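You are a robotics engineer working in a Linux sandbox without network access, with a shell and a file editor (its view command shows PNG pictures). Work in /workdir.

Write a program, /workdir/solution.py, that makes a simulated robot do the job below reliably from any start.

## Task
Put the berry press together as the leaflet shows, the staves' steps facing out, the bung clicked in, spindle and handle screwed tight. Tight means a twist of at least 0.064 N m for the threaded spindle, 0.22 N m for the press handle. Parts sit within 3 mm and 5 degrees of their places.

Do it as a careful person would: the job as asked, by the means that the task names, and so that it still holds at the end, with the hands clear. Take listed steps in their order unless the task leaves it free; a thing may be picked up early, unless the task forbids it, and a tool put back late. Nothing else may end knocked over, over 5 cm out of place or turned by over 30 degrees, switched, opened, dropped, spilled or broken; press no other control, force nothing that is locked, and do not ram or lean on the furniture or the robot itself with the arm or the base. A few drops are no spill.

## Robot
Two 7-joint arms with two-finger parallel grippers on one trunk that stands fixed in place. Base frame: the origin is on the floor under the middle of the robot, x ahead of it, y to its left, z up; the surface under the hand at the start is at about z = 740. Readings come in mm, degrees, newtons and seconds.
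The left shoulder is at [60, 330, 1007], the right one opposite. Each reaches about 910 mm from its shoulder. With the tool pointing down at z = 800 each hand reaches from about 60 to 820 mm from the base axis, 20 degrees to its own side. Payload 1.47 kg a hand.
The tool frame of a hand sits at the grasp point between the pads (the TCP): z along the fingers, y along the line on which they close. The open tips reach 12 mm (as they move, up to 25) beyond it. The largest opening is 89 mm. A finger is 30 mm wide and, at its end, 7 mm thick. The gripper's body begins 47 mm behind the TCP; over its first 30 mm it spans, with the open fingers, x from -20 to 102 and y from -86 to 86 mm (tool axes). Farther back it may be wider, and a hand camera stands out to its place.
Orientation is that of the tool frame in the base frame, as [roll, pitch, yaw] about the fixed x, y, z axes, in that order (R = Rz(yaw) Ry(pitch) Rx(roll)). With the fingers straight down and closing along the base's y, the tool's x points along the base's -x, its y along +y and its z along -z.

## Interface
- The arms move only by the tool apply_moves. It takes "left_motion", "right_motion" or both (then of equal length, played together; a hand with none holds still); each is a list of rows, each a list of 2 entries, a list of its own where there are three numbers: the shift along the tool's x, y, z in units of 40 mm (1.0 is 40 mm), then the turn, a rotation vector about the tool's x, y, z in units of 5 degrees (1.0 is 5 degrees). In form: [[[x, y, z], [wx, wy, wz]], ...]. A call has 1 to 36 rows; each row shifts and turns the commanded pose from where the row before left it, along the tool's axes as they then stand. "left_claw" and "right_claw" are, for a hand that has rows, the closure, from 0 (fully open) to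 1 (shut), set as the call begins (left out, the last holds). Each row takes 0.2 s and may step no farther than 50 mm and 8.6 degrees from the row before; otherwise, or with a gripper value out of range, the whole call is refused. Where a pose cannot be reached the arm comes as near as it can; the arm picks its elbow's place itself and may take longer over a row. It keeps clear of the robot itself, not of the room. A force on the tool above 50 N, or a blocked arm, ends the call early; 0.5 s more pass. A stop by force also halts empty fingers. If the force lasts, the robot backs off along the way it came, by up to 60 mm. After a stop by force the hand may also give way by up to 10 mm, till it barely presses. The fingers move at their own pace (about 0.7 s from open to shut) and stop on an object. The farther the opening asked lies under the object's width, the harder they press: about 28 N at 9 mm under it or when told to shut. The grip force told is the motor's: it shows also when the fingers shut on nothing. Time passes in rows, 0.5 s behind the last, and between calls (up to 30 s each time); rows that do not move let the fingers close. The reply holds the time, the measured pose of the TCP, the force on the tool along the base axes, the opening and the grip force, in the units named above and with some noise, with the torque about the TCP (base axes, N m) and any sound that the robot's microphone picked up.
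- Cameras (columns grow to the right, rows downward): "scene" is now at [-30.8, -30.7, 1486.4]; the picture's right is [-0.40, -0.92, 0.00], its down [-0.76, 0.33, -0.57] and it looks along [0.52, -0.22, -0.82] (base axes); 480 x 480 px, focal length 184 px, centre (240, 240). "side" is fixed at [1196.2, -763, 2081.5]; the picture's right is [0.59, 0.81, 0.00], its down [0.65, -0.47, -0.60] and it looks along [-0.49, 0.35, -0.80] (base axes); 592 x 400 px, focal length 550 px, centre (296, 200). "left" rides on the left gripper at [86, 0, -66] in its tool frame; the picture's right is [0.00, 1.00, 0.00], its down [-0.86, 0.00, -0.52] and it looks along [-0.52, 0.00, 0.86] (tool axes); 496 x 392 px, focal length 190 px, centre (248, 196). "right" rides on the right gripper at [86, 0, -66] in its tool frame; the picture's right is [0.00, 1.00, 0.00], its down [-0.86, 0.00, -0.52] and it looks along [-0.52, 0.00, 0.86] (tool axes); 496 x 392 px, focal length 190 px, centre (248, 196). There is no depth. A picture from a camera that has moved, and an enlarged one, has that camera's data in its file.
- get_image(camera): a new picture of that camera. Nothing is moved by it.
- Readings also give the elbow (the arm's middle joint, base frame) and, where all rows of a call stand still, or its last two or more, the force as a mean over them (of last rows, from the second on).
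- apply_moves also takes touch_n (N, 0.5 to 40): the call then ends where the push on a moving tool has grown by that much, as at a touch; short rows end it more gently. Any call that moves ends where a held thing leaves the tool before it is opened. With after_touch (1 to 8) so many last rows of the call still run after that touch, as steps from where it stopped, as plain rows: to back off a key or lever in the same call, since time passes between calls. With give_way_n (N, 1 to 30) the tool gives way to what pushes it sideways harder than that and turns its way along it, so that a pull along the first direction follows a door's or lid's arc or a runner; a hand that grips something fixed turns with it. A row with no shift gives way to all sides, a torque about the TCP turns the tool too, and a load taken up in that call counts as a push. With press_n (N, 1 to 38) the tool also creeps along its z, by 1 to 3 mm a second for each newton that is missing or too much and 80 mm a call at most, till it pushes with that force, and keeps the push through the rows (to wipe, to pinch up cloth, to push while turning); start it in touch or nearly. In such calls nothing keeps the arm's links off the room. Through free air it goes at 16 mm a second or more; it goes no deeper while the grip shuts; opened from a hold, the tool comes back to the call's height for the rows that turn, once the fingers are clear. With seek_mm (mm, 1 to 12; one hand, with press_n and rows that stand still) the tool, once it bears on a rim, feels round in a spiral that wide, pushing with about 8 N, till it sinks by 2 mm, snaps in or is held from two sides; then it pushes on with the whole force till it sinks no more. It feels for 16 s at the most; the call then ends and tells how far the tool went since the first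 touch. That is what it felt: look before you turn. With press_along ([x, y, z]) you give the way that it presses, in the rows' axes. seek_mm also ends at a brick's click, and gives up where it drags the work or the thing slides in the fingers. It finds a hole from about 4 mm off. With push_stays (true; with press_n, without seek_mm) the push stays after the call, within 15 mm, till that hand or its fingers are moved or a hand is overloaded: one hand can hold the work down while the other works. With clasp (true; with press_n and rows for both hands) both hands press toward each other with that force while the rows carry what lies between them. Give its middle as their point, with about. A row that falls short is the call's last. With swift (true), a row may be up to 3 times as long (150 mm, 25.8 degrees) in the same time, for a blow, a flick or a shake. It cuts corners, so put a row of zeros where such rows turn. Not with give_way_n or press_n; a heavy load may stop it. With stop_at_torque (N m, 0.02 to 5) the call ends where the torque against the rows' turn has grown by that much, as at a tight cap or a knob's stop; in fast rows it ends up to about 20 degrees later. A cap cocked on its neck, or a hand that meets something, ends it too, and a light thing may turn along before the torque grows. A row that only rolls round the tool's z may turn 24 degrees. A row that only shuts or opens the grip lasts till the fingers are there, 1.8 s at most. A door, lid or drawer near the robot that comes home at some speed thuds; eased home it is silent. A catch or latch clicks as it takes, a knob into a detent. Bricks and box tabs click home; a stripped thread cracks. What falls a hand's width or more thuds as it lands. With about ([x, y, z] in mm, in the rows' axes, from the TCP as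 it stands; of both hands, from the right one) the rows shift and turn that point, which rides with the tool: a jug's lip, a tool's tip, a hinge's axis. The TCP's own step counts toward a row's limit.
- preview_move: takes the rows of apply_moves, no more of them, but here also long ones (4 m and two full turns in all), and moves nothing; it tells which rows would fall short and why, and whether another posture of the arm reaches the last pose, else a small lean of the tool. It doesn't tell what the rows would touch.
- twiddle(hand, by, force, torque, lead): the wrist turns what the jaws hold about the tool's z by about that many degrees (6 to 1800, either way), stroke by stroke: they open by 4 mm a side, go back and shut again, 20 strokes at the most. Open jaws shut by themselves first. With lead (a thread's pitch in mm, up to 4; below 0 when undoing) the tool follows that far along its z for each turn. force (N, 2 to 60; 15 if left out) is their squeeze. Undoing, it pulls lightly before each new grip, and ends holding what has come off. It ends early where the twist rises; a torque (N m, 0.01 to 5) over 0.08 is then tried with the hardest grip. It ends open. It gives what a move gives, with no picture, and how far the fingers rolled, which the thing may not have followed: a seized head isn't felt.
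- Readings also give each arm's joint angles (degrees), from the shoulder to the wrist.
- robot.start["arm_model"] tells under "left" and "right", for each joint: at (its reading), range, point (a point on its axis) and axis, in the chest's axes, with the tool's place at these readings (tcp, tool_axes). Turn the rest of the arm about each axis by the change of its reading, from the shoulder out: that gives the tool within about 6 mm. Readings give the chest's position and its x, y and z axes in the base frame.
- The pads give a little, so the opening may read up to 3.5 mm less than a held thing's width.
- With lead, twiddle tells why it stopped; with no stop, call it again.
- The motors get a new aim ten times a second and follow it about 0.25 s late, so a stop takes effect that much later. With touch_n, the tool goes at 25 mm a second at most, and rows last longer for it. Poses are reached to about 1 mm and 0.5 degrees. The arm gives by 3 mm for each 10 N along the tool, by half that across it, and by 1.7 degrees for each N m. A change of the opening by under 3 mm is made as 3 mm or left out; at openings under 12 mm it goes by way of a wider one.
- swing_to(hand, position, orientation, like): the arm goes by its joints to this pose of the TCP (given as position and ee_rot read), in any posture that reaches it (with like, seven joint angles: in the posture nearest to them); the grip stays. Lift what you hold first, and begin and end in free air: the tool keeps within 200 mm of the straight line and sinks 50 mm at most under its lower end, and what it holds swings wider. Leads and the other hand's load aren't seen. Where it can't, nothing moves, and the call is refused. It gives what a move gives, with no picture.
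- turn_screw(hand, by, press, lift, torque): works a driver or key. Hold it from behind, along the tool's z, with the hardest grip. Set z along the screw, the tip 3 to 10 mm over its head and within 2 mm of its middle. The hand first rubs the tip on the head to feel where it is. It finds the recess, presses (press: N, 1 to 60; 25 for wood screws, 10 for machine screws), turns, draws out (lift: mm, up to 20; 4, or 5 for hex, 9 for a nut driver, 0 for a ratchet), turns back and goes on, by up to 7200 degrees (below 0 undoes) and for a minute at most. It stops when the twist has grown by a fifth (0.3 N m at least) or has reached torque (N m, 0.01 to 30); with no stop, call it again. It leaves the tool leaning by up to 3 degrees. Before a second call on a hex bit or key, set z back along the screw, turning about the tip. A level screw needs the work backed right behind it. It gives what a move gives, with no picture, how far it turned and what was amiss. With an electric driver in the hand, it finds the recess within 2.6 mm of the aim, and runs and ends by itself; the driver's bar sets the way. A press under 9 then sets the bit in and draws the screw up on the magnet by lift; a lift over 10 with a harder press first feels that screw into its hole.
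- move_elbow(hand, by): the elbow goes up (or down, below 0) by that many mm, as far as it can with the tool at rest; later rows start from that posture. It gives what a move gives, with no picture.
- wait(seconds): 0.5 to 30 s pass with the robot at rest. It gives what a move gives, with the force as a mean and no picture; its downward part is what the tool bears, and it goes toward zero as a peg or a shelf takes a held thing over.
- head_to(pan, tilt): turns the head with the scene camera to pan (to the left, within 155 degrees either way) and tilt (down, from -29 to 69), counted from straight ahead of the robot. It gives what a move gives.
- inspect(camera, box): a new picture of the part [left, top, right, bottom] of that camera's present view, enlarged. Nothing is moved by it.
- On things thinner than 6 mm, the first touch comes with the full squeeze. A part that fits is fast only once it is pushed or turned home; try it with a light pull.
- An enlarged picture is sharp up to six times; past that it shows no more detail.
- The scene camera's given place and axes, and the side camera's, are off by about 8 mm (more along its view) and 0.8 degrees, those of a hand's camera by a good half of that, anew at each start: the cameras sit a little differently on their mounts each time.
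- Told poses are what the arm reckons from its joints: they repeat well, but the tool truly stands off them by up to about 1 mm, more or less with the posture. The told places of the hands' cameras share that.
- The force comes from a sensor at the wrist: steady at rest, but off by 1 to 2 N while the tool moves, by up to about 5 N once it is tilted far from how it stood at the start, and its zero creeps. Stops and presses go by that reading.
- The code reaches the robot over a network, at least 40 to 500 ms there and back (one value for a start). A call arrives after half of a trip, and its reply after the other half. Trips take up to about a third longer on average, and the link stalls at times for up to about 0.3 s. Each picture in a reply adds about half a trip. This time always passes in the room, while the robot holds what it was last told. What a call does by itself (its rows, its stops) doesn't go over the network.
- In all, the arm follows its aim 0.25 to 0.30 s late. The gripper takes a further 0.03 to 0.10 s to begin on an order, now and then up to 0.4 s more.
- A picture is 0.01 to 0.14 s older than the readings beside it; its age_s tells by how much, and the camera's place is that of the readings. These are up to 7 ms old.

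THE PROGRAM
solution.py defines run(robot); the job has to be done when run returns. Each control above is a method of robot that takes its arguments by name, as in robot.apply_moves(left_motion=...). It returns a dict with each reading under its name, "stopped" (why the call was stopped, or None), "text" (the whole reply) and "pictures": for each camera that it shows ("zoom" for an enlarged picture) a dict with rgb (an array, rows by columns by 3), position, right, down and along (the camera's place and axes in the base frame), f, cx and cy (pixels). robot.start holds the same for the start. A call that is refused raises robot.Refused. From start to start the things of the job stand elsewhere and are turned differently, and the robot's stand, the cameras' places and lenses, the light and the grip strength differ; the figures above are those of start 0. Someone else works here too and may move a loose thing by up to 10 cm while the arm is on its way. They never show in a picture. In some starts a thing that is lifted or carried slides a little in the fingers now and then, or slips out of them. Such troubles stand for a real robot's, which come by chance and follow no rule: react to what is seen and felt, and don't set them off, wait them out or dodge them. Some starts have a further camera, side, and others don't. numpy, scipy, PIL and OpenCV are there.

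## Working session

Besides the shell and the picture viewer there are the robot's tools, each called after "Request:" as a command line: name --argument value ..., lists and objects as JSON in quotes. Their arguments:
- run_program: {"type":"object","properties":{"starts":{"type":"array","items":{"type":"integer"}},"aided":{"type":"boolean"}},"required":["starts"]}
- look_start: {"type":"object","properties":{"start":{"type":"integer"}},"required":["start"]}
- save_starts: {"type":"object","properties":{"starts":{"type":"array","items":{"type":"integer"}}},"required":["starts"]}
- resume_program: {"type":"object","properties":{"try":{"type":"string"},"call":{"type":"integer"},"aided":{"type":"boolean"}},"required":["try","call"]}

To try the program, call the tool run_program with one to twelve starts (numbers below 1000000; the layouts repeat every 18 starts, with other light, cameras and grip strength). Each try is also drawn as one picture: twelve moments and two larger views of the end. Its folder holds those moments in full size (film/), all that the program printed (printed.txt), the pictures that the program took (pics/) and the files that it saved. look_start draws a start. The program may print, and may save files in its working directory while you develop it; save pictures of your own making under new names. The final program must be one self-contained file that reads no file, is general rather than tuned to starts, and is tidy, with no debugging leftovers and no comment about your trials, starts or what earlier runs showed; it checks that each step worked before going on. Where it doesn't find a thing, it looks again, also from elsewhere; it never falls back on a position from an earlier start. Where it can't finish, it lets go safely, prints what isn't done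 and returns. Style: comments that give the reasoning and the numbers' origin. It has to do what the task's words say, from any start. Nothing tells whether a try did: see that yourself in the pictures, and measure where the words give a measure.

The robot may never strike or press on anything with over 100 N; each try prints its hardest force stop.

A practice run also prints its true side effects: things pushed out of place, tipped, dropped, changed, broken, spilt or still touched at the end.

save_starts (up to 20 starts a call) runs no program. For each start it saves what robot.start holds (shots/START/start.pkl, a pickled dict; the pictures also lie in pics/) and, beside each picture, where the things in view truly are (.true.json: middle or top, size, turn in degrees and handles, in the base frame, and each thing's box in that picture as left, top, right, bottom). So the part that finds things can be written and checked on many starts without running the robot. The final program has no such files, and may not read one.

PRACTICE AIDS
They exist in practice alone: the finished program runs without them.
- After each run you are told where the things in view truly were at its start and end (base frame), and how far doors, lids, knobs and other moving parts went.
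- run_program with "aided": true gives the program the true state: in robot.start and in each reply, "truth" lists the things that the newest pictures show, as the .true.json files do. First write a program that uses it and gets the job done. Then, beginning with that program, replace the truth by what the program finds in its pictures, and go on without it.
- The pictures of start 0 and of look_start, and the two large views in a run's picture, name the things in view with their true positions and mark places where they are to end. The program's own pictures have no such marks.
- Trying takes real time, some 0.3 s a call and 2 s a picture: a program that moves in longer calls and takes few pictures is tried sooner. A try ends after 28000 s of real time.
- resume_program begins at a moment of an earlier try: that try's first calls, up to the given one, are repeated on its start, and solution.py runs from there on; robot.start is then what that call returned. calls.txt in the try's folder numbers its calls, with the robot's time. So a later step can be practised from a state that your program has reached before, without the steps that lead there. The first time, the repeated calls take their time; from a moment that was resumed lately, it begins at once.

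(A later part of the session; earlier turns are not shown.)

Request:
run_program --starts '[228,229,230,231,232,233,234,235,236,237,238,239]' --aided true

```text
start 228: the program ran to its end; ended at 2557 s after 1424 calls; force stops 0; side effects: none; picture: runs/032_start228/film.png
truly, at the start (base frame, mm): oak stave middle [601.0, 229.0, 798.0], turned 170.0 degrees; oak stave middle [592.0, 176.0, 798.0], turned 170.0 degrees; oak stave middle [582.0, 123.0, 798.0], turned 170.0 degrees; oak stave middle [572.0, 70.0, 798.0], turned 170.0 degrees; oak stave middle [562.0, 16.0, 798.0], turned 170.0 degrees; oak stave middle [651.0, 220.0, 798.0], turned 170.0 degrees; oak stave middle [641.0, 167.0, 798.0], turned 170.0 degrees; oak stave middle [631.0, 114.0, 798.0], turned 170.0 degrees; oak stave middle [621.0, 60.0, 798.0], turned 170.0 degrees; oak stave middle [612.0, 7.0, 798.0], turned 170.0 degrees; steel hoop middle [787.0, -523.0, 748.0], turned -101.0 degrees; pressing plate middle [382.0, -439.0, 757.0], turned -73.0 degrees; spacer block middle [384.0, 95.0, 757.0], turned 108.0 degrees; spacer block middle [497.0, 145.0, 757.0], turned 103.0 degrees; iron pressure washer middle [682.0, -348.0, 745.0], turned 177.0 degrees; threaded spindle middle [589.0, -593.0, 801.0], turned -54.0 degrees
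truly, at the end (base frame, mm): oak stave middle [523.0, -156.0, 812.0], turned 126.0 degrees; oak stave middle [587.0, -157.0, 812.0], turned 54.0 degrees; oak stave middle [606.0, -216.0, 812.0], turned -18.0 degrees; oak stave middle [555.0, -253.0, 812.0], turned -90.0 degrees; oak stave middle [504.0, -216.0, 812.0], turned -162.0 degrees; oak stave middle [504.0, -183.0, 812.0], turned 162.0 degrees; oak stave middle [555.0, -146.0, 812.0], turned 90.0 degrees; oak stave middle [606.0, -184.0, 812.0], turned 18.0 degrees; oak stave middle [587.0, -243.0, 812.0], turned -54.0 degrees; oak stave middle [524.0, -243.0, 812.0], turned -126.0 degrees; steel hoop middle [556.0, -200.0, 849.0], turned 90.0 degrees; pressing plate middle [555.0, -200.0, 777.0], turned 90.0 degrees; spacer block middle [554.0, -201.0, 811.0], turned 0.0 degrees; spacer block middle [556.0, -199.0, 845.0], turned 91.0 degrees; iron pressure washer middle [555.0, -200.0, 867.0], turned -75.0 degrees; threaded spindle middle [555.0, -200.0, 838.0], turned 46.0 degrees
n about the tool's z of: [260.0, -90.0]
chest position: [-0.2, -0.0, 1007.1]
chest axes: [[1.0, 0.0, 0.0], [0.0, 1.0, 0.0], [0.0, 0.0, 1.0]]
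Setback in fitting stave 9: the stave has slipped out of the fingers.
right_gripper_force: 22.3
right_joint angles: [-93.3, -20.7, 142.2, 107.4, 14.8, 56.9, -65.8]
right_elbow: [100.0, -189.9, 1265.9]
right joints allow a turn about the tool's z of: [270.0, -110.0]
chest position: [-0.2, -0.0, 1007.1]
chest axes: [[1.0, 0.0, 0.0], [0.0, 1.0, 0.0], [0.0, 0.0, 1.0]]
Setback in fitting the lower block: the block has slipped out of the fingers.
Setback in fitting the handle: the handle lies otherwise than it seemed.
The press is together.
cpu 453.776246818

start 229: the program ran to its end; ended at 3858 s after 1831 calls; force stops 0; side effects: none; picture: runs/032_start229/film.png
truly, at the start (base frame, mm): oak stave middle [419.0, 235.0, 798.0], turned -173.0 degrees; oak stave middle [426.0, 182.0, 798.0], turned -173.0 degrees; oak stave middle [433.0, 128.0, 798.0], turned -173.0 degrees; oak stave middle [440.0, 74.0, 798.0], turned -173.0 degrees; oak stave middle [447.0, 21.0, 798.0], turned -173.0 degrees; oak stave middle [469.0, 242.0, 798.0], turned -173.0 degrees; oak stave middle [476.0, 188.0, 798.0], turned -173.0 degrees; oak stave middle [483.0, 134.0, 798.0], turned -173.0 degrees; oak stave middle [490.0, 81.0, 798.0], turned -173.0 degrees; oak stave middle [497.0, 27.0, 798.0], turned -173.0 degrees; steel hoop middle [543.0, -433.0, 748.0], turned -103.0 degrees; pressing plate middle [403.0, -361.0, 757.0], turned -7.0 degrees; spacer block middle [274.0, 75.0, 757.0], turned -133.0 degrees; spacer block middle [278.0, -271.0, 757.0], turned 5.0 degrees; iron pressure washer middle [309.0, -504.0, 745.0], turned 13.0 degrees; threaded spindle middle [377.0, -577.0, 801.0], turned -91.0 degrees
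truly, at the end (base frame, mm): oak stave middle [455.0, -147.0, 812.0], turned 90.0 degrees; oak stave middle [506.0, -183.0, 812.0], turned 18.0 degrees; oak stave middle [455.0, -254.0, 812.0], turned -90.0 degrees; oak stave middle [424.0, -244.0, 812.0], turned -126.0 degrees; oak stave middle [404.0, -216.0, 812.0], turned -162.0 degrees; oak stave middle [423.0, -157.0, 812.0], turned 125.0 degrees; oak stave middle [487.0, -157.0, 812.0], turned 54.0 degrees; oak stave middle [506.0, -217.0, 812.0], turned -18.0 degrees; oak stave middle [487.0, -243.0, 812.0], turned -54.0 degrees; oak stave middle [654.0, -4.0, 754.0], turned 52.0 degrees; steel hoop middle [455.0, -200.0, 848.0], turned -90.0 degrees; pressing plate middle [456.0, -200.0, 777.0], turned 90.0 degrees; spacer block middle [456.0, -200.0, 845.0], turned -89.0 degrees; spacer block middle [454.0, -199.0, 811.0], turned 180.0 degrees; iron pressure washer middle [456.0, -199.0, 867.0], turned 113.0 degrees; threaded spindle middle [455.0, -200.0, 838.0], turned 44.0 degrees
tool's z of: [300.0, -100.0]
chest position: [-0.0, 0.0, 1006.8]
chest axes: [[1.0, 0.0, 0.0], [0.0, 1.0, 0.0], [0.0, 0.0, 1.0]]
Setback in fitting the upper block: the block has slipped out of the fingers.
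Setback in fitting the upper block: there is no way to get the block to its seat.
right_gripper_force: 22.8
right_joint angles: [-45.8, -38.1, 29.7, 137.2, 18.4, 77.4, -48.0]
right_elbow: [-22.0, -208.2, 1265.9]
right joints allow a turn about the tool's z of: [280.0, -230.0]
chest position: [-0.0, 0.0, 1006.8]
chest axes: [[1.0, 0.0, 0.0], [0.0, 1.0, 0.0], [0.0, 0.0, 1.0]]
Setback in fitting the washer: the washer has slipped out of the fingers.
The press is together.
cpu 4490.446907739

start 230: the program ran to its end; ended at 968 s after 476 calls; force stops 0; side effects: none; picture: runs/032_start230/film.png
truly, at the start (base frame, mm): oak stave middle [533.0, 220.0, 798.0], turned 173.0 degrees; oak stave middle [527.0, 166.0, 798.0], turned 173.0 degrees; oak stave middle [520.0, 113.0, 798.0], turned 173.0 degrees; oak stave middle [514.0, 59.0, 798.0], turned 173.0 degrees; oak stave middle [508.0, 6.0, 798.0], turned 173.0 degrees; oak stave middle [583.0, 214.0, 798.0], turned 173.0 degrees; oak stave middle [577.0, 161.0, 798.0], turned 173.0 degrees; oak stave middle [570.0, 107.0, 798.0], turned 173.0 degrees; oak stave middle [564.0, 53.0, 798.0], turned 173.0 degrees; oak stave middle [557.0, 0.0, 798.0], turned 173.0 degrees; steel hoop middle [544.0, -424.0, 748.0], turned -101.0 degrees; pressing plate middle [374.0, -406.0, 757.0], turned -92.0 degrees; spacer block middle [295.0, 167.0, 757.0], turned -14.0 degrees; spacer block middle [423.0, 15.0, 757.0], turned 70.0 degrees; iron pressure washer middle [339.0, -535.0, 745.0], turned -112.0 degrees; threaded spindle middle [507.0, -624.0, 801.0], turned -94.0 degrees
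truly, at the end (base frame, mm): oak stave middle [533.0, 220.0, 798.0], turned 173.0 degrees; oak stave middle [527.0, 166.0, 798.0], turned 173.0 degrees; oak stave middle [520.0, 113.0, 798.0], turned 173.0 degrees; oak stave middle [514.0, 59.0, 798.0], turned 173.0 degrees; oak stave middle [508.0, 6.0, 798.0], turned 173.0 degrees; oak stave middle [583.0, 214.0, 798.0], turned 173.0 degrees; oak stave middle [577.0, 161.0, 798.0], turned 173.0 degrees; oak stave middle [570.0, 107.0, 798.0], turned 173.0 degrees; oak stave middle [564.0, 53.0, 798.0], turned 173.0 degrees; oak stave middle [557.0, 0.0, 798.0], turned 173.0 degrees; steel hoop middle [544.0, -424.0, 748.0], turned -101.0 degrees; pressing plate middle [400.0, -304.0, 777.0], turned -15.0 degrees; spacer block middle [295.0, 167.0, 757.0], turned -14.0 degrees; spacer block middle [423.0, 15.0, 757.0], turned 70.0 degrees; iron pressure washer middle [339.0, -535.0, 745.0], turned -112.0 degrees; threaded spindle middle [507.0, -624.0, 801.0], turned -94.0 degrees
 [0.0, 0.0, 1.0]]
Setback in fitting the plate: the plate has slipped out of the fingers.
Setback in fitting the plate: there is no way to get the plate to its seat.
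Setback in fitting the plate: there is no way to get the plate to its seat.
Setback in fitting the plate: there is no way to get the plate to its seat.
Setback in fitting the plate: there is no way to get the plate to its seat.
Setback in fitting the plate: the plate is not where it was.
Setback in fitting the plate: there is no way to get the plate to its seat.
Giving up: fitting the plate did not succeed. Not done: the plate, the spindle, stave 1, stave 2, stave 3, stave 4, stave 5, stave 6, stave 7, stave 8cpu 1206.642063726

start 231: the program ran to its end; ended at 3283 s after 1613 calls; force stops 0; side effects: none; picture: runs/032_start231/film.png
truly, at the start (base frame, mm): oak stave middle [619.0, 284.0, 798.0], turned 168.0 degrees; oak stave middle [608.0, 231.0, 798.0], turned 168.0 degrees; oak stave middle [598.0, 178.0, 798.0], turned 168.0 degrees; oak stave middle [587.0, 125.0, 798.0], turned 168.0 degrees; oak stave middle [576.0, 72.0, 798.0], turned 168.0 degrees; oak stave middle [668.0, 274.0, 798.0], turned 168.0 degrees; oak stave middle [657.0, 221.0, 798.0], turned 168.0 degrees; oak stave middle [647.0, 168.0, 798.0], turned 168.0 degrees; oak stave middle [636.0, 115.0, 798.0], turned 168.0 degrees; oak stave middle [625.0, 62.0, 798.0], turned 168.0 degrees; steel hoop middle [599.0, -339.0, 748.0], turned 112.0 degrees; pressing plate middle [392.0, -337.0, 757.0], turned -33.0 degrees; spacer block middle [654.0, 397.0, 757.0], turned -102.0 degrees; spacer block middle [469.0, 288.0, 757.0], turned -1.0 degrees; iron pressure washer middle [431.0, -512.0, 745.0], turned -164.0 degrees; threaded spindle middle [617.0, -508.0, 801.0], turned -117.0 degrees
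truly, at the end (base frame, mm): oak stave middle [524.0, -57.0, 812.0], turned 126.0 degrees; oak stave middle [586.0, -56.0, 812.0], turned 54.0 degrees; oak stave middle [606.0, -116.0, 812.0], turned -18.0 degrees; oak stave middle [555.0, -153.0, 813.0], turned -90.0 degrees; oak stave middle [504.0, -116.0, 812.0], turned -162.0 degrees; oak stave middle [504.0, -83.0, 812.0], turned 162.0 degrees; oak stave middle [555.0, -47.0, 812.0], turned 90.0 degrees; oak stave middle [606.0, -83.0, 812.0], turned 18.0 degrees; oak stave middle [586.0, -143.0, 812.0], turned -55.0 degrees; oak stave middle [523.0, -143.0, 812.0], turned -126.0 degrees; steel hoop middle [555.0, -99.0, 849.0], turned -90.0 degrees; pressing plate middle [555.0, -101.0, 777.0], turned 90.0 degrees; spacer block middle [556.0, -101.0, 845.0], turned 91.0 degrees; spacer block middle [554.0, -100.0, 811.0], turned 0.0 degrees; iron pressure washer middle [555.0, -99.0, 867.0], turned -47.0 degrees; threaded spindle middle [555.0, -100.0, 838.0], turned -3.0 degrees
, -240.0]
chest position: [-0.1, -0.1, 1006.9]
chest axes: [[1.0, 0.0, 0.0], [0.0, 1.0, 0.0], [0.0, 0.0, 1.0]]
stopped in row 4 (right hand): the held thing left the tool; the commanded pose is now the measured one
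Setback in fitting the hoop: the hoop has slipped out of the fingers.
right_gripper_force: 22.7
right_joint angles: [-123.5, -15.8, 145.7, 89.7, 9.1, 77.2, -62.7]
right_elbow: [151.9, -245.1, 1277.1]
right joints allow a turn about the tool's z of: [260.0, -110.0]
chest position: [-0.1, -0.1, 1006.9]
chest axes: [[1.0, 0.0, 0.0], [0.0, 1.0, 0.0], [0.0, 0.0, 1.0]]
Setback in fitting the upper block: the block has slipped out of the fingers.
The press is together.
cpu 570.638217679

start 232: the program ran to its end; ended at 2612 s after 1613 calls; force stops 0; side effects: none; picture: runs/032_start232/film.png
truly, at the start (base frame, mm): oak stave middle [535.0, 228.0, 798.0], turned 175.0 degrees; oak stave middle [530.0, 175.0, 798.0], turned 175.0 degrees; oak stave middle [525.0, 121.0, 798.0], turned 175.0 degrees; oak stave middle [520.0, 67.0, 798.0], turned 175.0 degrees; oak stave middle [516.0, 13.0, 798.0], turned 175.0 degrees; oak stave middle [585.0, 224.0, 798.0], turned 175.0 degrees; oak stave middle [580.0, 170.0, 798.0], turned 175.0 degrees; oak stave middle [575.0, 116.0, 798.0], turned 175.0 degrees; oak stave middle [570.0, 63.0, 798.0], turned 175.0 degrees; oak stave middle [565.0, 9.0, 798.0], turned 175.0 degrees; steel hoop middle [506.0, -421.0, 748.0], turned -106.0 degrees; pressing plate middle [285.0, -375.0, 757.0], turned -86.0 degrees; spacer block middle [370.0, 59.0, 757.0], turned 176.0 degrees; spacer block middle [331.0, 159.0, 757.0], turned 99.0 degrees; iron pressure washer middle [415.0, -593.0, 745.0], turned 32.0 degrees; threaded spindle middle [299.0, -472.0, 801.0], turned -67.0 degrees
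truly, at the end (base frame, mm): oak stave middle [423.0, -157.0, 812.0], turned 126.0 degrees; oak stave middle [486.0, -157.0, 812.0], turned 53.0 degrees; oak stave middle [506.0, -216.0, 812.0], turned -18.0 degrees; oak stave middle [423.0, -243.0, 812.0], turned -126.0 degrees; oak stave middle [404.0, -216.0, 812.0], turned -162.0 degrees; oak stave middle [404.0, -184.0, 812.0], turned 162.0 degrees; oak stave middle [455.0, -147.0, 812.0], turned 90.0 degrees; oak stave middle [506.0, -184.0, 812.0], turned 18.0 degrees; oak stave middle [487.0, -243.0, 812.0], turned -54.0 degrees; oak stave middle [455.0, -254.0, 812.0], turned -90.0 degrees; steel hoop middle [456.0, -200.0, 848.0], turned -90.0 degrees; pressing plate middle [454.0, -200.0, 777.0], turned -90.0 degrees; spacer block middle [455.0, -201.0, 811.0], turned 179.0 degrees; spacer block middle [456.0, -200.0, 845.0], turned 91.0 degrees; iron pressure washer middle [455.0, -200.0, 867.0], turned 158.0 degrees; threaded spindle middle [455.0, -200.0, 838.0], turned 58.0 degrees
11.7, 4.3, 85.3, -57.5]
right_elbow: [18.9, -321.0, 1302.2]
right joints allow a turn about the tool's z of: [290.0, -120.0]
chest position: [-0.0, -0.0, 1006.9]
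chest axes: [[1.0, 0.0, 0.0], [0.0, 1.0, 0.0], [0.0, 0.0, 1.0]]
Setback in fitting stave 10: the stave has slipped out of the fingers.
right_gripper_force: 22.9
right_joint angles: [-14.4, -16.0, 19.7, 124.7, 5.6, 70.5, -87.5]
right_elbow: [32.0, -305.1, 1302.0]
right joints allow a turn about the tool's z of: [310.0, -90.0]
chest position: [-0.0, -0.0, 1006.9]
chest axes: [[1.0, 0.0, 0.0], [0.0, 1.0, 0.0], [0.0, 0.0, 1.0]]
Setback in fitting the hoop: the hoop has slipped out of the fingers.
The press is together.
cpu 417.31260818

start 233: the program ran to its end; ended at 1691 s after 963 calls; force stops 0; side effects: none; picture: runs/032_start233/film.png
truly, at the start (base frame, mm): oak stave middle [468.0, 199.0, 798.0], turned 174.0 degrees; oak stave middle [462.0, 146.0, 798.0], turned 174.0 degrees; oak stave middle [456.0, 92.0, 798.0], turned 174.0 degrees; oak stave middle [450.0, 38.0, 798.0], turned 174.0 degrees; oak stave middle [444.0, -15.0, 798.0], turned 174.0 degrees; oak stave middle [518.0, 194.0, 798.0], turned 174.0 degrees; oak stave middle [512.0, 140.0, 798.0], turned 174.0 degrees; oak stave middle [506.0, 87.0, 798.0], turned 174.0 degrees; oak stave middle [500.0, 33.0, 798.0], turned 174.0 degrees; oak stave middle [494.0, -21.0, 798.0], turned 174.0 degrees; steel hoop middle [665.0, -482.0, 748.0], turned -68.0 degrees; pressing plate middle [316.0, -397.0, 757.0], turned -136.0 degrees; spacer block middle [276.0, 164.0, 757.0], turned -63.0 degrees; spacer block middle [468.0, 277.0, 757.0], turned 2.0 degrees; iron pressure washer middle [428.0, -446.0, 745.0], turned 75.0 degrees; threaded spindle middle [472.0, -561.0, 801.0], turned -86.0 degrees
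truly, at the end (base frame, mm): oak stave middle [424.0, -156.0, 812.0], turned 126.0 degrees; oak stave middle [486.0, -157.0, 812.0], turned 54.0 degrees; oak stave middle [506.0, -217.0, 812.0], turned -18.0 degrees; oak stave middle [455.0, -253.0, 812.0], turned -90.0 degrees; oak stave middle [404.0, -216.0, 812.0], turned -162.0 degrees; oak stave middle [404.0, -183.0, 812.0], turned 162.0 degrees; oak stave middle [455.0, -147.0, 812.0], turned 90.0 degrees; oak stave middle [506.0, -183.0, 812.0], turned 18.0 degrees; oak stave middle [486.0, -244.0, 812.0], turned -54.0 degrees; oak stave middle [424.0, -243.0, 812.0], turned -126.0 degrees; steel hoop middle [455.0, -200.0, 848.0], turned 90.0 degrees; pressing plate middle [455.0, -201.0, 777.0], turned -90.0 degrees; spacer block middle [457.0, -201.0, 811.0], turned 178.0 degrees; spacer block middle [455.0, -201.0, 845.0], turned 89.0 degrees; iron pressure washer middle [456.0, -200.0, 867.0], turned -170.0 degrees; threaded spindle middle [455.0, -200.0, 838.0], turned 43.0 degrees
85.2, -84.1]
right_elbow: [-38.0, -278.9, 1282.9]
left joints allow a turn about the tool's z of: [240.0, -220.0]
chest position: [0.1, -0.0, 1007.2]
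chest axes: [[1.0, 0.0, 0.0], [0.0, 1.0, 0.0], [0.0, 0.0, 1.0]]
Setback in fitting the upper block: the block has slipped out of the fingers.
right_gripper_force: 22.5
right_joint angles: [-28.0, -16.3, 41.6, 121.6, 11.3, 70.9, -81.2]
right_elbow: [37.1, -277.8, 1299.0]
right joints allow a turn about the tool's z of: [300.0, -100.0]
chest position: [0.1, -0.0, 1007.2]
chest axes: [[1.0, 0.0, 0.0], [0.0, 1.0, 0.0], [0.0, 0.0, 1.0]]
Setback in fitting the washer: the washer has slipped out of the fingers.
The press is together.
cpu 85.831274706

start 234: the program ran to its end; ended at 1763 s after 1062 calls; force stops 0; side effects: none; picture: runs/032_start234/film.png
truly, at the start (base frame, mm): oak stave middle [495.0, 138.0, 798.0], turned 180.0 degrees; oak stave middle [495.0, 84.0, 798.0], turned 180.0 degrees; oak stave middle [495.0, 30.0, 798.0], turned 180.0 degrees; oak stave middle [495.0, -24.0, 798.0], turned 180.0 degrees; oak stave middle [495.0, -78.0, 798.0], turned 180.0 degrees; oak stave middle [545.0, 138.0, 798.0], turned 180.0 degrees; oak stave middle [545.0, 84.0, 798.0], turned 180.0 degrees; oak stave middle [545.0, 30.0, 798.0], turned 180.0 degrees; oak stave middle [545.0, -24.0, 798.0], turned 180.0 degrees; oak stave middle [545.0, -78.0, 798.0], turned 180.0 degrees; steel hoop middle [601.0, -513.0, 748.0], turned 4.0 degrees; pressing plate middle [309.0, -425.0, 757.0], turned -85.0 degrees; spacer block middle [388.0, -16.0, 757.0], turned -5.0 degrees; spacer block middle [669.0, 149.0, 757.0], turned 147.0 degrees; iron pressure washer middle [401.0, -401.0, 745.0], turned 76.0 degrees; threaded spindle middle [384.0, -549.0, 801.0], turned -76.0 degrees
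truly, at the end (base frame, mm): oak stave middle [423.0, -207.0, 812.0], turned 125.0 degrees; oak stave middle [506.0, -234.0, 812.0], turned 18.0 degrees; oak stave middle [486.0, -293.0, 812.0], turned -54.0 degrees; oak stave middle [424.0, -294.0, 812.0], turned -126.0 degrees; oak stave middle [404.0, -267.0, 812.0], turned -162.0 degrees; oak stave middle [404.0, -234.0, 812.0], turned 162.0 degrees; oak stave middle [455.0, -197.0, 812.0], turned 91.0 degrees; oak stave middle [487.0, -207.0, 812.0], turned 54.0 degrees; oak stave middle [506.0, -267.0, 812.0], turned -18.0 degrees; oak stave middle [455.0, -303.0, 812.0], turned -90.0 degrees; steel hoop middle [455.0, -250.0, 848.0], turned 90.0 degrees; pressing plate middle [455.0, -250.0, 777.0], turned 90.0 degrees; spacer block middle [455.0, -250.0, 811.0], turned 0.0 degrees; spacer block middle [455.0, -250.0, 845.0], turned 91.0 degrees; iron pressure washer middle [455.0, -250.0, 867.0], turned 156.0 degrees; threaded spindle middle [455.0, -250.0, 838.0], turned 34.0 degrees
50.0, -250.0]
chest position: [-0.2, -0.0, 1007.0]
chest axes: [[1.0, 0.0, 0.0], [0.0, 1.0, 0.0], [0.0, 0.0, 1.0]]
head pan, tilt: [-23.5, 55.6]
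Setback in fitting the bung: the bung has slipped out of the fingers.
Setback in fitting the bung: there is no way to get the bung to its seat.
Setback in fitting the bung: there is no way to get the bung to its seat.
Setback in fitting the bung: there is no way to get the bung to its seat.
Setback in fitting the bung: the bung is not where it was.
Setback in fitting the bung: the fingers did not get the bung.
Setback in fitting the bung: the bung is not where it was.
SKIPPED fitting the bung did not succeed
The press is together.
cpu 211.175651982

start 235: the program ran to its end; ended at 2259 s after 1358 calls; force stops 0; side effects: none; picture: runs/032_start235/film.png
truly, at the start (base frame, mm): oak stave middle [391.0, 158.0, 798.0], turned 174.0 degrees; oak stave middle [384.0, 104.0, 798.0], turned 174.0 degrees; oak stave middle [378.0, 51.0, 798.0], turned 174.0 degrees; oak stave middle [372.0, -3.0, 798.0], turned 174.0 degrees; oak stave middle [366.0, -57.0, 798.0], turned 174.0 degrees; oak stave middle [440.0, 152.0, 798.0], turned 174.0 degrees; oak stave middle [434.0, 99.0, 798.0], turned 174.0 degrees; oak stave middle [428.0, 45.0, 798.0], turned 174.0 degrees; oak stave middle [422.0, -9.0, 798.0], turned 174.0 degrees; oak stave middle [416.0, -62.0, 798.0], turned 174.0 degrees; steel hoop middle [467.0, -511.0, 748.0], turned 6.0 degrees; pressing plate middle [293.0, -537.0, 757.0], turned 146.0 degrees; spacer block middle [633.0, 118.0, 757.0], turned 19.0 degrees; spacer block middle [268.0, 7.0, 757.0], turned -117.0 degrees; iron pressure washer middle [467.0, -638.0, 745.0], turned 105.0 degrees; threaded spindle middle [379.0, -649.0, 801.0], turned -87.0 degrees
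truly, at the end (base frame, mm): oak stave middle [404.0, -234.0, 812.0], turned 163.0 degrees; oak stave middle [486.0, -207.0, 812.0], turned 54.0 degrees; oak stave middle [505.0, -267.0, 812.0], turned -18.0 degrees; oak stave middle [455.0, -304.0, 812.0], turned -90.0 degrees; oak stave middle [404.0, -267.0, 812.0], turned -162.0 degrees; oak stave middle [423.0, -207.0, 812.0], turned 126.0 degrees; oak stave middle [455.0, -197.0, 813.0], turned 90.0 degrees; oak stave middle [505.0, -234.0, 812.0], turned 18.0 degrees; oak stave middle [486.0, -293.0, 812.0], turned -54.0 degrees; oak stave middle [423.0, -293.0, 812.0], turned -126.0 degrees; steel hoop middle [455.0, -250.0, 849.0], turned 90.0 degrees; pressing plate middle [455.0, -250.0, 777.0], turned -90.0 degrees; spacer block middle [633.0, 118.0, 757.0], turned 19.0 degrees; spacer block middle [456.0, -251.0, 811.0], turned -174.0 degrees; iron pressure washer middle [467.0, -638.0, 745.0], turned 105.0 degrees; threaded spindle middle [455.0, -250.0, 838.0], turned 29.0 degrees
n fitting the lower block: the block has slipped out of the fingers.
Setback in fitting the lower block: the right hand met something on its way down.
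Setback in fitting the lower block: there is no way to get the block to its seat.
Setback in fitting the lower block: there is no way to get the block to its seat.
Setback in fitting the lower block: there is no way to get the block to its seat.
Setback in fitting the lower block: there is no way to get the block to its seat.
Setback in fitting the lower block: there is no way to get the block to its seat.
Giving up: fitting the lower block did not succeed. Not done: the lower block, the upper block, the washer, the handle.
cpu 1103.082642355

start 236: the program ran to its end; ended at 2407 s after 1215 calls; force stops 0; side effects: none; picture: runs/032_start236/film.png
truly, at the start (base frame, mm): oak stave middle [556.0, 119.0, 798.0], turned -165.0 degrees; oak stave middle [569.0, 67.0, 798.0], turned -165.0 degrees; oak stave middle [583.0, 14.0, 798.0], turned -165.0 degrees; oak stave middle [597.0, -38.0, 798.0], turned -165.0 degrees; oak stave middle [610.0, -90.0, 798.0], turned -165.0 degrees; oak stave middle [604.0, 132.0, 798.0], turned -165.0 degrees; oak stave middle [618.0, 79.0, 798.0], turned -165.0 degrees; oak stave middle [631.0, 27.0, 798.0], turned -165.0 degrees; oak stave middle [645.0, -25.0, 798.0], turned -165.0 degrees; oak stave middle [659.0, -77.0, 798.0], turned -165.0 degrees; steel hoop middle [629.0, -480.0, 748.0], turned -87.0 degrees; pressing plate middle [455.0, -448.0, 757.0], turned 157.0 degrees; spacer block middle [456.0, -28.0, 757.0], turned 29.0 degrees; spacer block middle [616.0, 260.0, 757.0], turned 154.0 degrees; iron pressure washer middle [400.0, -567.0, 745.0], turned -132.0 degrees; threaded spindle middle [547.0, -679.0, 801.0], turned -55.0 degrees
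truly, at the end (base frame, mm): oak stave middle [586.0, -207.0, 812.0], turned 54.0 degrees; oak stave middle [587.0, -293.0, 812.0], turned -54.0 degrees; oak stave middle [555.0, -303.0, 812.0], turned -90.0 degrees; oak stave middle [523.0, -293.0, 812.0], turned -126.0 degrees; oak stave middle [504.0, -267.0, 812.0], turned -162.0 degrees; oak stave middle [504.0, -234.0, 812.0], turned 162.0 degrees; oak stave middle [525.0, -207.0, 813.0], turned 126.0 degrees; oak stave middle [555.0, -197.0, 812.0], turned 90.0 degrees; oak stave middle [606.0, -233.0, 812.0], turned 18.0 degrees; oak stave middle [606.0, -266.0, 812.0], turned -18.0 degrees; steel hoop middle [556.0, -250.0, 849.0], turned 90.0 degrees; pressing plate middle [555.0, -250.0, 777.0], turned -90.0 degrees; spacer block middle [478.0, -114.0, 755.0], turned 78.0 degrees; spacer block middle [556.0, -251.0, 811.0], turned -180.0 degrees; iron pressure washer middle [400.0, -567.0, 745.0], turned -132.0 degrees; threaded spindle middle [555.0, -250.0, 838.0], turned 59.0 degrees
 block to its seat.
Setback in fitting the upper block: there is no way to get the block to its seat.
Setback in fitting the upper block: the block is not where it was.
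Setback in fitting the upper block: there is no way to get the block to its seat.
Setback in fitting the upper block: there is no way to get the block to its seat.
Setback in fitting the upper block: there is no way to get the block to its seat.
Setback in fitting the upper block: there is no way to get the block to its seat.
Setback in fitting the upper block: there is no way to get the block to its seat.
Giving up: fitting the upper block did not succeed. Not done: the upper block, the washer, the handle.
cpu 796.685486514

start 237: the program ran to its end; ended at 2048 s after 1307 calls; force stops 0; side effects: none; picture: runs/032_start237/film.png
truly, at the start (base frame, mm): oak stave middle [544.0, 147.0, 798.0], turned 175.0 degrees; oak stave middle [540.0, 93.0, 798.0], turned 175.0 degrees; oak stave middle [535.0, 39.0, 798.0], turned 175.0 degrees; oak stave middle [531.0, -15.0, 798.0], turned 175.0 degrees; oak stave middle [526.0, -69.0, 798.0], turned 175.0 degrees; oak stave middle [594.0, 143.0, 798.0], turned 175.0 degrees; oak stave middle [590.0, 89.0, 798.0], turned 175.0 degrees; oak stave middle [585.0, 35.0, 798.0], turned 175.0 degrees; oak stave middle [581.0, -19.0, 798.0], turned 175.0 degrees; oak stave middle [576.0, -73.0, 798.0], turned 175.0 degrees; steel hoop middle [561.0, -489.0, 748.0], turned 19.0 degrees; pressing plate middle [324.0, -375.0, 757.0], turned -23.0 degrees; spacer block middle [316.0, 1.0, 757.0], turned 70.0 degrees; spacer block middle [453.0, 82.0, 757.0], turned 124.0 degrees; iron pressure washer middle [331.0, -526.0, 745.0], turned 168.0 degrees; threaded spindle middle [477.0, -685.0, 801.0], turned -108.0 degrees
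truly, at the end (base frame, mm): oak stave middle [474.0, -207.0, 812.0], turned 126.0 degrees; oak stave middle [536.0, -207.0, 812.0], turned 54.0 degrees; oak stave middle [537.0, -293.0, 812.0], turned -54.0 degrees; oak stave middle [473.0, -293.0, 812.0], turned -126.0 degrees; oak stave middle [454.0, -267.0, 812.0], turned -162.0 degrees; oak stave middle [454.0, -234.0, 812.0], turned 162.0 degrees; oak stave middle [505.0, -197.0, 812.0], turned 90.0 degrees; oak stave middle [556.0, -234.0, 812.0], turned 18.0 degrees; oak stave middle [556.0, -266.0, 812.0], turned -18.0 degrees; oak stave middle [505.0, -304.0, 812.0], turned -89.0 degrees; steel hoop middle [505.0, -250.0, 848.0], turned 90.0 degrees; pressing plate middle [504.0, -250.0, 777.0], turned 90.0 degrees; spacer block middle [286.0, 22.0, 755.0], turned 55.0 degrees; spacer block middle [504.0, -249.0, 811.0], turned 0.0 degrees; iron pressure washer middle [331.0, -526.0, 745.0], turned 168.0 degrees; threaded spindle middle [505.0, -250.0, 838.0], turned 1.0 degrees
ck: there is no way to get the block to its seat.
Setback in fitting the upper block: there is no way to get the block to its seat.
Setback in fitting the upper block: the block is not where it was.
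Setback in fitting the upper block: there is no way to get the block to its seat.
Setback in fitting the upper block: there is no way to get the block to its seat.
Setback in fitting the upper block: the block is not where it was.
Setback in fitting the upper block: there is no way to get the block to its seat.
Setback in fitting the upper block: the block is not where it was.
Giving up: fitting the upper block did not succeed. Not done: the upper block, the washer, the handle.
cpu 534.593697581

start 238: the program ran to its end; ended at 1549 s after 843 calls; force stops 0; side effects: berry bung is still touched; picture: runs/032_start238/film.png
truly, at the start (base frame, mm): oak stave middle [544.0, 269.0, 798.0], turned -166.0 degrees; oak stave middle [558.0, 217.0, 798.0], turned -166.0 degrees; oak stave middle [571.0, 164.0, 798.0], turned -166.0 degrees; oak stave middle [585.0, 112.0, 798.0], turned -166.0 degrees; oak stave middle [598.0, 60.0, 798.0], turned -166.0 degrees; oak stave middle [592.0, 281.0, 798.0], turned -166.0 degrees; oak stave middle [606.0, 229.0, 798.0], turned -166.0 degrees; oak stave middle [619.0, 177.0, 798.0], turned -166.0 degrees; oak stave middle [633.0, 125.0, 798.0], turned -166.0 degrees; oak stave middle [646.0, 72.0, 798.0], turned -166.0 degrees; steel hoop middle [560.0, -394.0, 748.0], turned -93.0 degrees; pressing plate middle [413.0, -328.0, 757.0], turned 118.0 degrees; spacer block middle [367.0, 59.0, 757.0], turned -175.0 degrees; spacer block middle [647.0, -110.0, 757.0], turned -76.0 degrees; iron pressure washer middle [338.0, -471.0, 745.0], turned -5.0 degrees; threaded spindle middle [430.0, -530.0, 801.0], turned -92.0 degrees
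truly, at the end (base frame, mm): 
]]
Setback in fitting the plate: the plate has slipped out of the fingers.
Setback in fitting the plate: there is no way to get the plate to its seat.
Setback in fitting the plate: there is no way to get the plate to its seat.
Setback in fitting the plate: there is no way to get the plate to its seat.
Setback in fitting the plate: there is no way to get the plate to its seat.
Setback in fitting the plate: there is no way to get the plate to its seat.
Setback in fitting the plate: there is no way to get the plate to its seat.
Giving up: fitting the plate did not succeed. Not done: the plate, the spindle, stave 1, stave 2, stave 3, stave 4, stave 5, stave 6, stave 7, stave 8cpu 1210.542908908

start 239: the program ran to its end; ended at 415 s after 308 calls; force stops 0; side effects: none; picture: runs/032_start239/film.png
truly, at the start (base frame, mm): oak stave middle [545.0, 120.0, 798.0], turned 179.0 degrees; oak stave middle [543.0, 66.0, 798.0], turned 179.0 degrees; oak stave middle [542.0, 12.0, 798.0], turned 179.0 degrees; oak stave middle [541.0, -42.0, 798.0], turned 179.0 degrees; oak stave middle [539.0, -96.0, 798.0], turned 179.0 degrees; oak stave middle [595.0, 119.0, 798.0], turned 179.0 degrees; oak stave middle [593.0, 65.0, 798.0], turned 179.0 degrees; oak stave middle [592.0, 11.0, 798.0], turned 179.0 degrees; oak stave middle [591.0, -43.0, 798.0], turned 179.0 degrees; oak stave middle [589.0, -97.0, 798.0], turned 179.0 degrees; steel hoop middle [564.0, -525.0, 748.0], turned -89.0 degrees; pressing plate middle [402.0, -513.0, 757.0], turned 8.0 degrees; spacer block middle [709.0, 49.0, 757.0], turned -152.0 degrees; spacer block middle [460.0, -86.0, 757.0], turned 116.0 degrees; iron pressure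 washer middle [310.0, -525.0, 745.0], turned -44.0 degrees; threaded spindle middle [488.0, -712.0, 801.0], turned -59.0 degrees
truly, at the end (base frame, mm): oak stave middle [545.0, 120.0, 798.0], turned 179.0 degrees; oak stave middle [543.0, 66.0, 798.0], turned 179.0 degrees; oak stave middle [542.0, 12.0, 798.0], turned 179.0 degrees; oak stave middle [541.0, -42.0, 798.0], turned 179.0 degrees; oak stave middle [539.0, -96.0, 798.0], turned 179.0 degrees; oak stave middle [595.0, 119.0, 798.0], turned 179.0 degrees; oak stave middle [593.0, 65.0, 798.0], turned 179.0 degrees; oak stave middle [592.0, 11.0, 798.0], turned 179.0 degrees; oak stave middle [591.0, -43.0, 798.0], turned 179.0 degrees; oak stave middle [589.0, -97.0, 798.0], turned 179.0 degrees; steel hoop middle [564.0, -525.0, 748.0], turned -89.0 degrees; pressing plate middle [505.0, -301.0, 777.0], turned 90.0 degrees; spacer block middle [709.0, 49.0, 757.0], turned -152.0 degrees; spacer block middle [460.0, -86.0, 757.0], turned 116.0 degrees; iron pressure washer middle [310.0, -525.0, 745.0], turned -44.0 degrees; threaded spindle middle [504.0, -382.0, 817.0], turned 42.0 degrees
= sorted((self.best_place(kind, attitude) for attitude in self.attitudes(kind)),
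                   key=lambda place: -place[0])
  File "solution.py", line 1249, in <genexpr>
    found = sorted((self.best_place(kind, attitude) for attitude in self.attitudes(kind)),
                    ~~~~~~~~~~~~~~~^^^^^^^^^^^^^^^^
  File "solution.py", line 1244, in best_place
    score = score + cv2.remap(maps.reshape(-1, width), u / w, v, cv2.INTER_NEAREST).mean(0)
                    ~~~~~~~~~^^^^^^^^^^^^^^^^^^^^^^^^^^^^^^^^^^^^^^^^^^^^^^^^^^^^^^
cv2.error: OpenCV(4.12.0) /io/opencv/modules/imgproc/src/imgwarp.cpp:1703: error: (-215:Assertion failed) !_map1.empty() in function 'remap'

cpu 93.272236722
```

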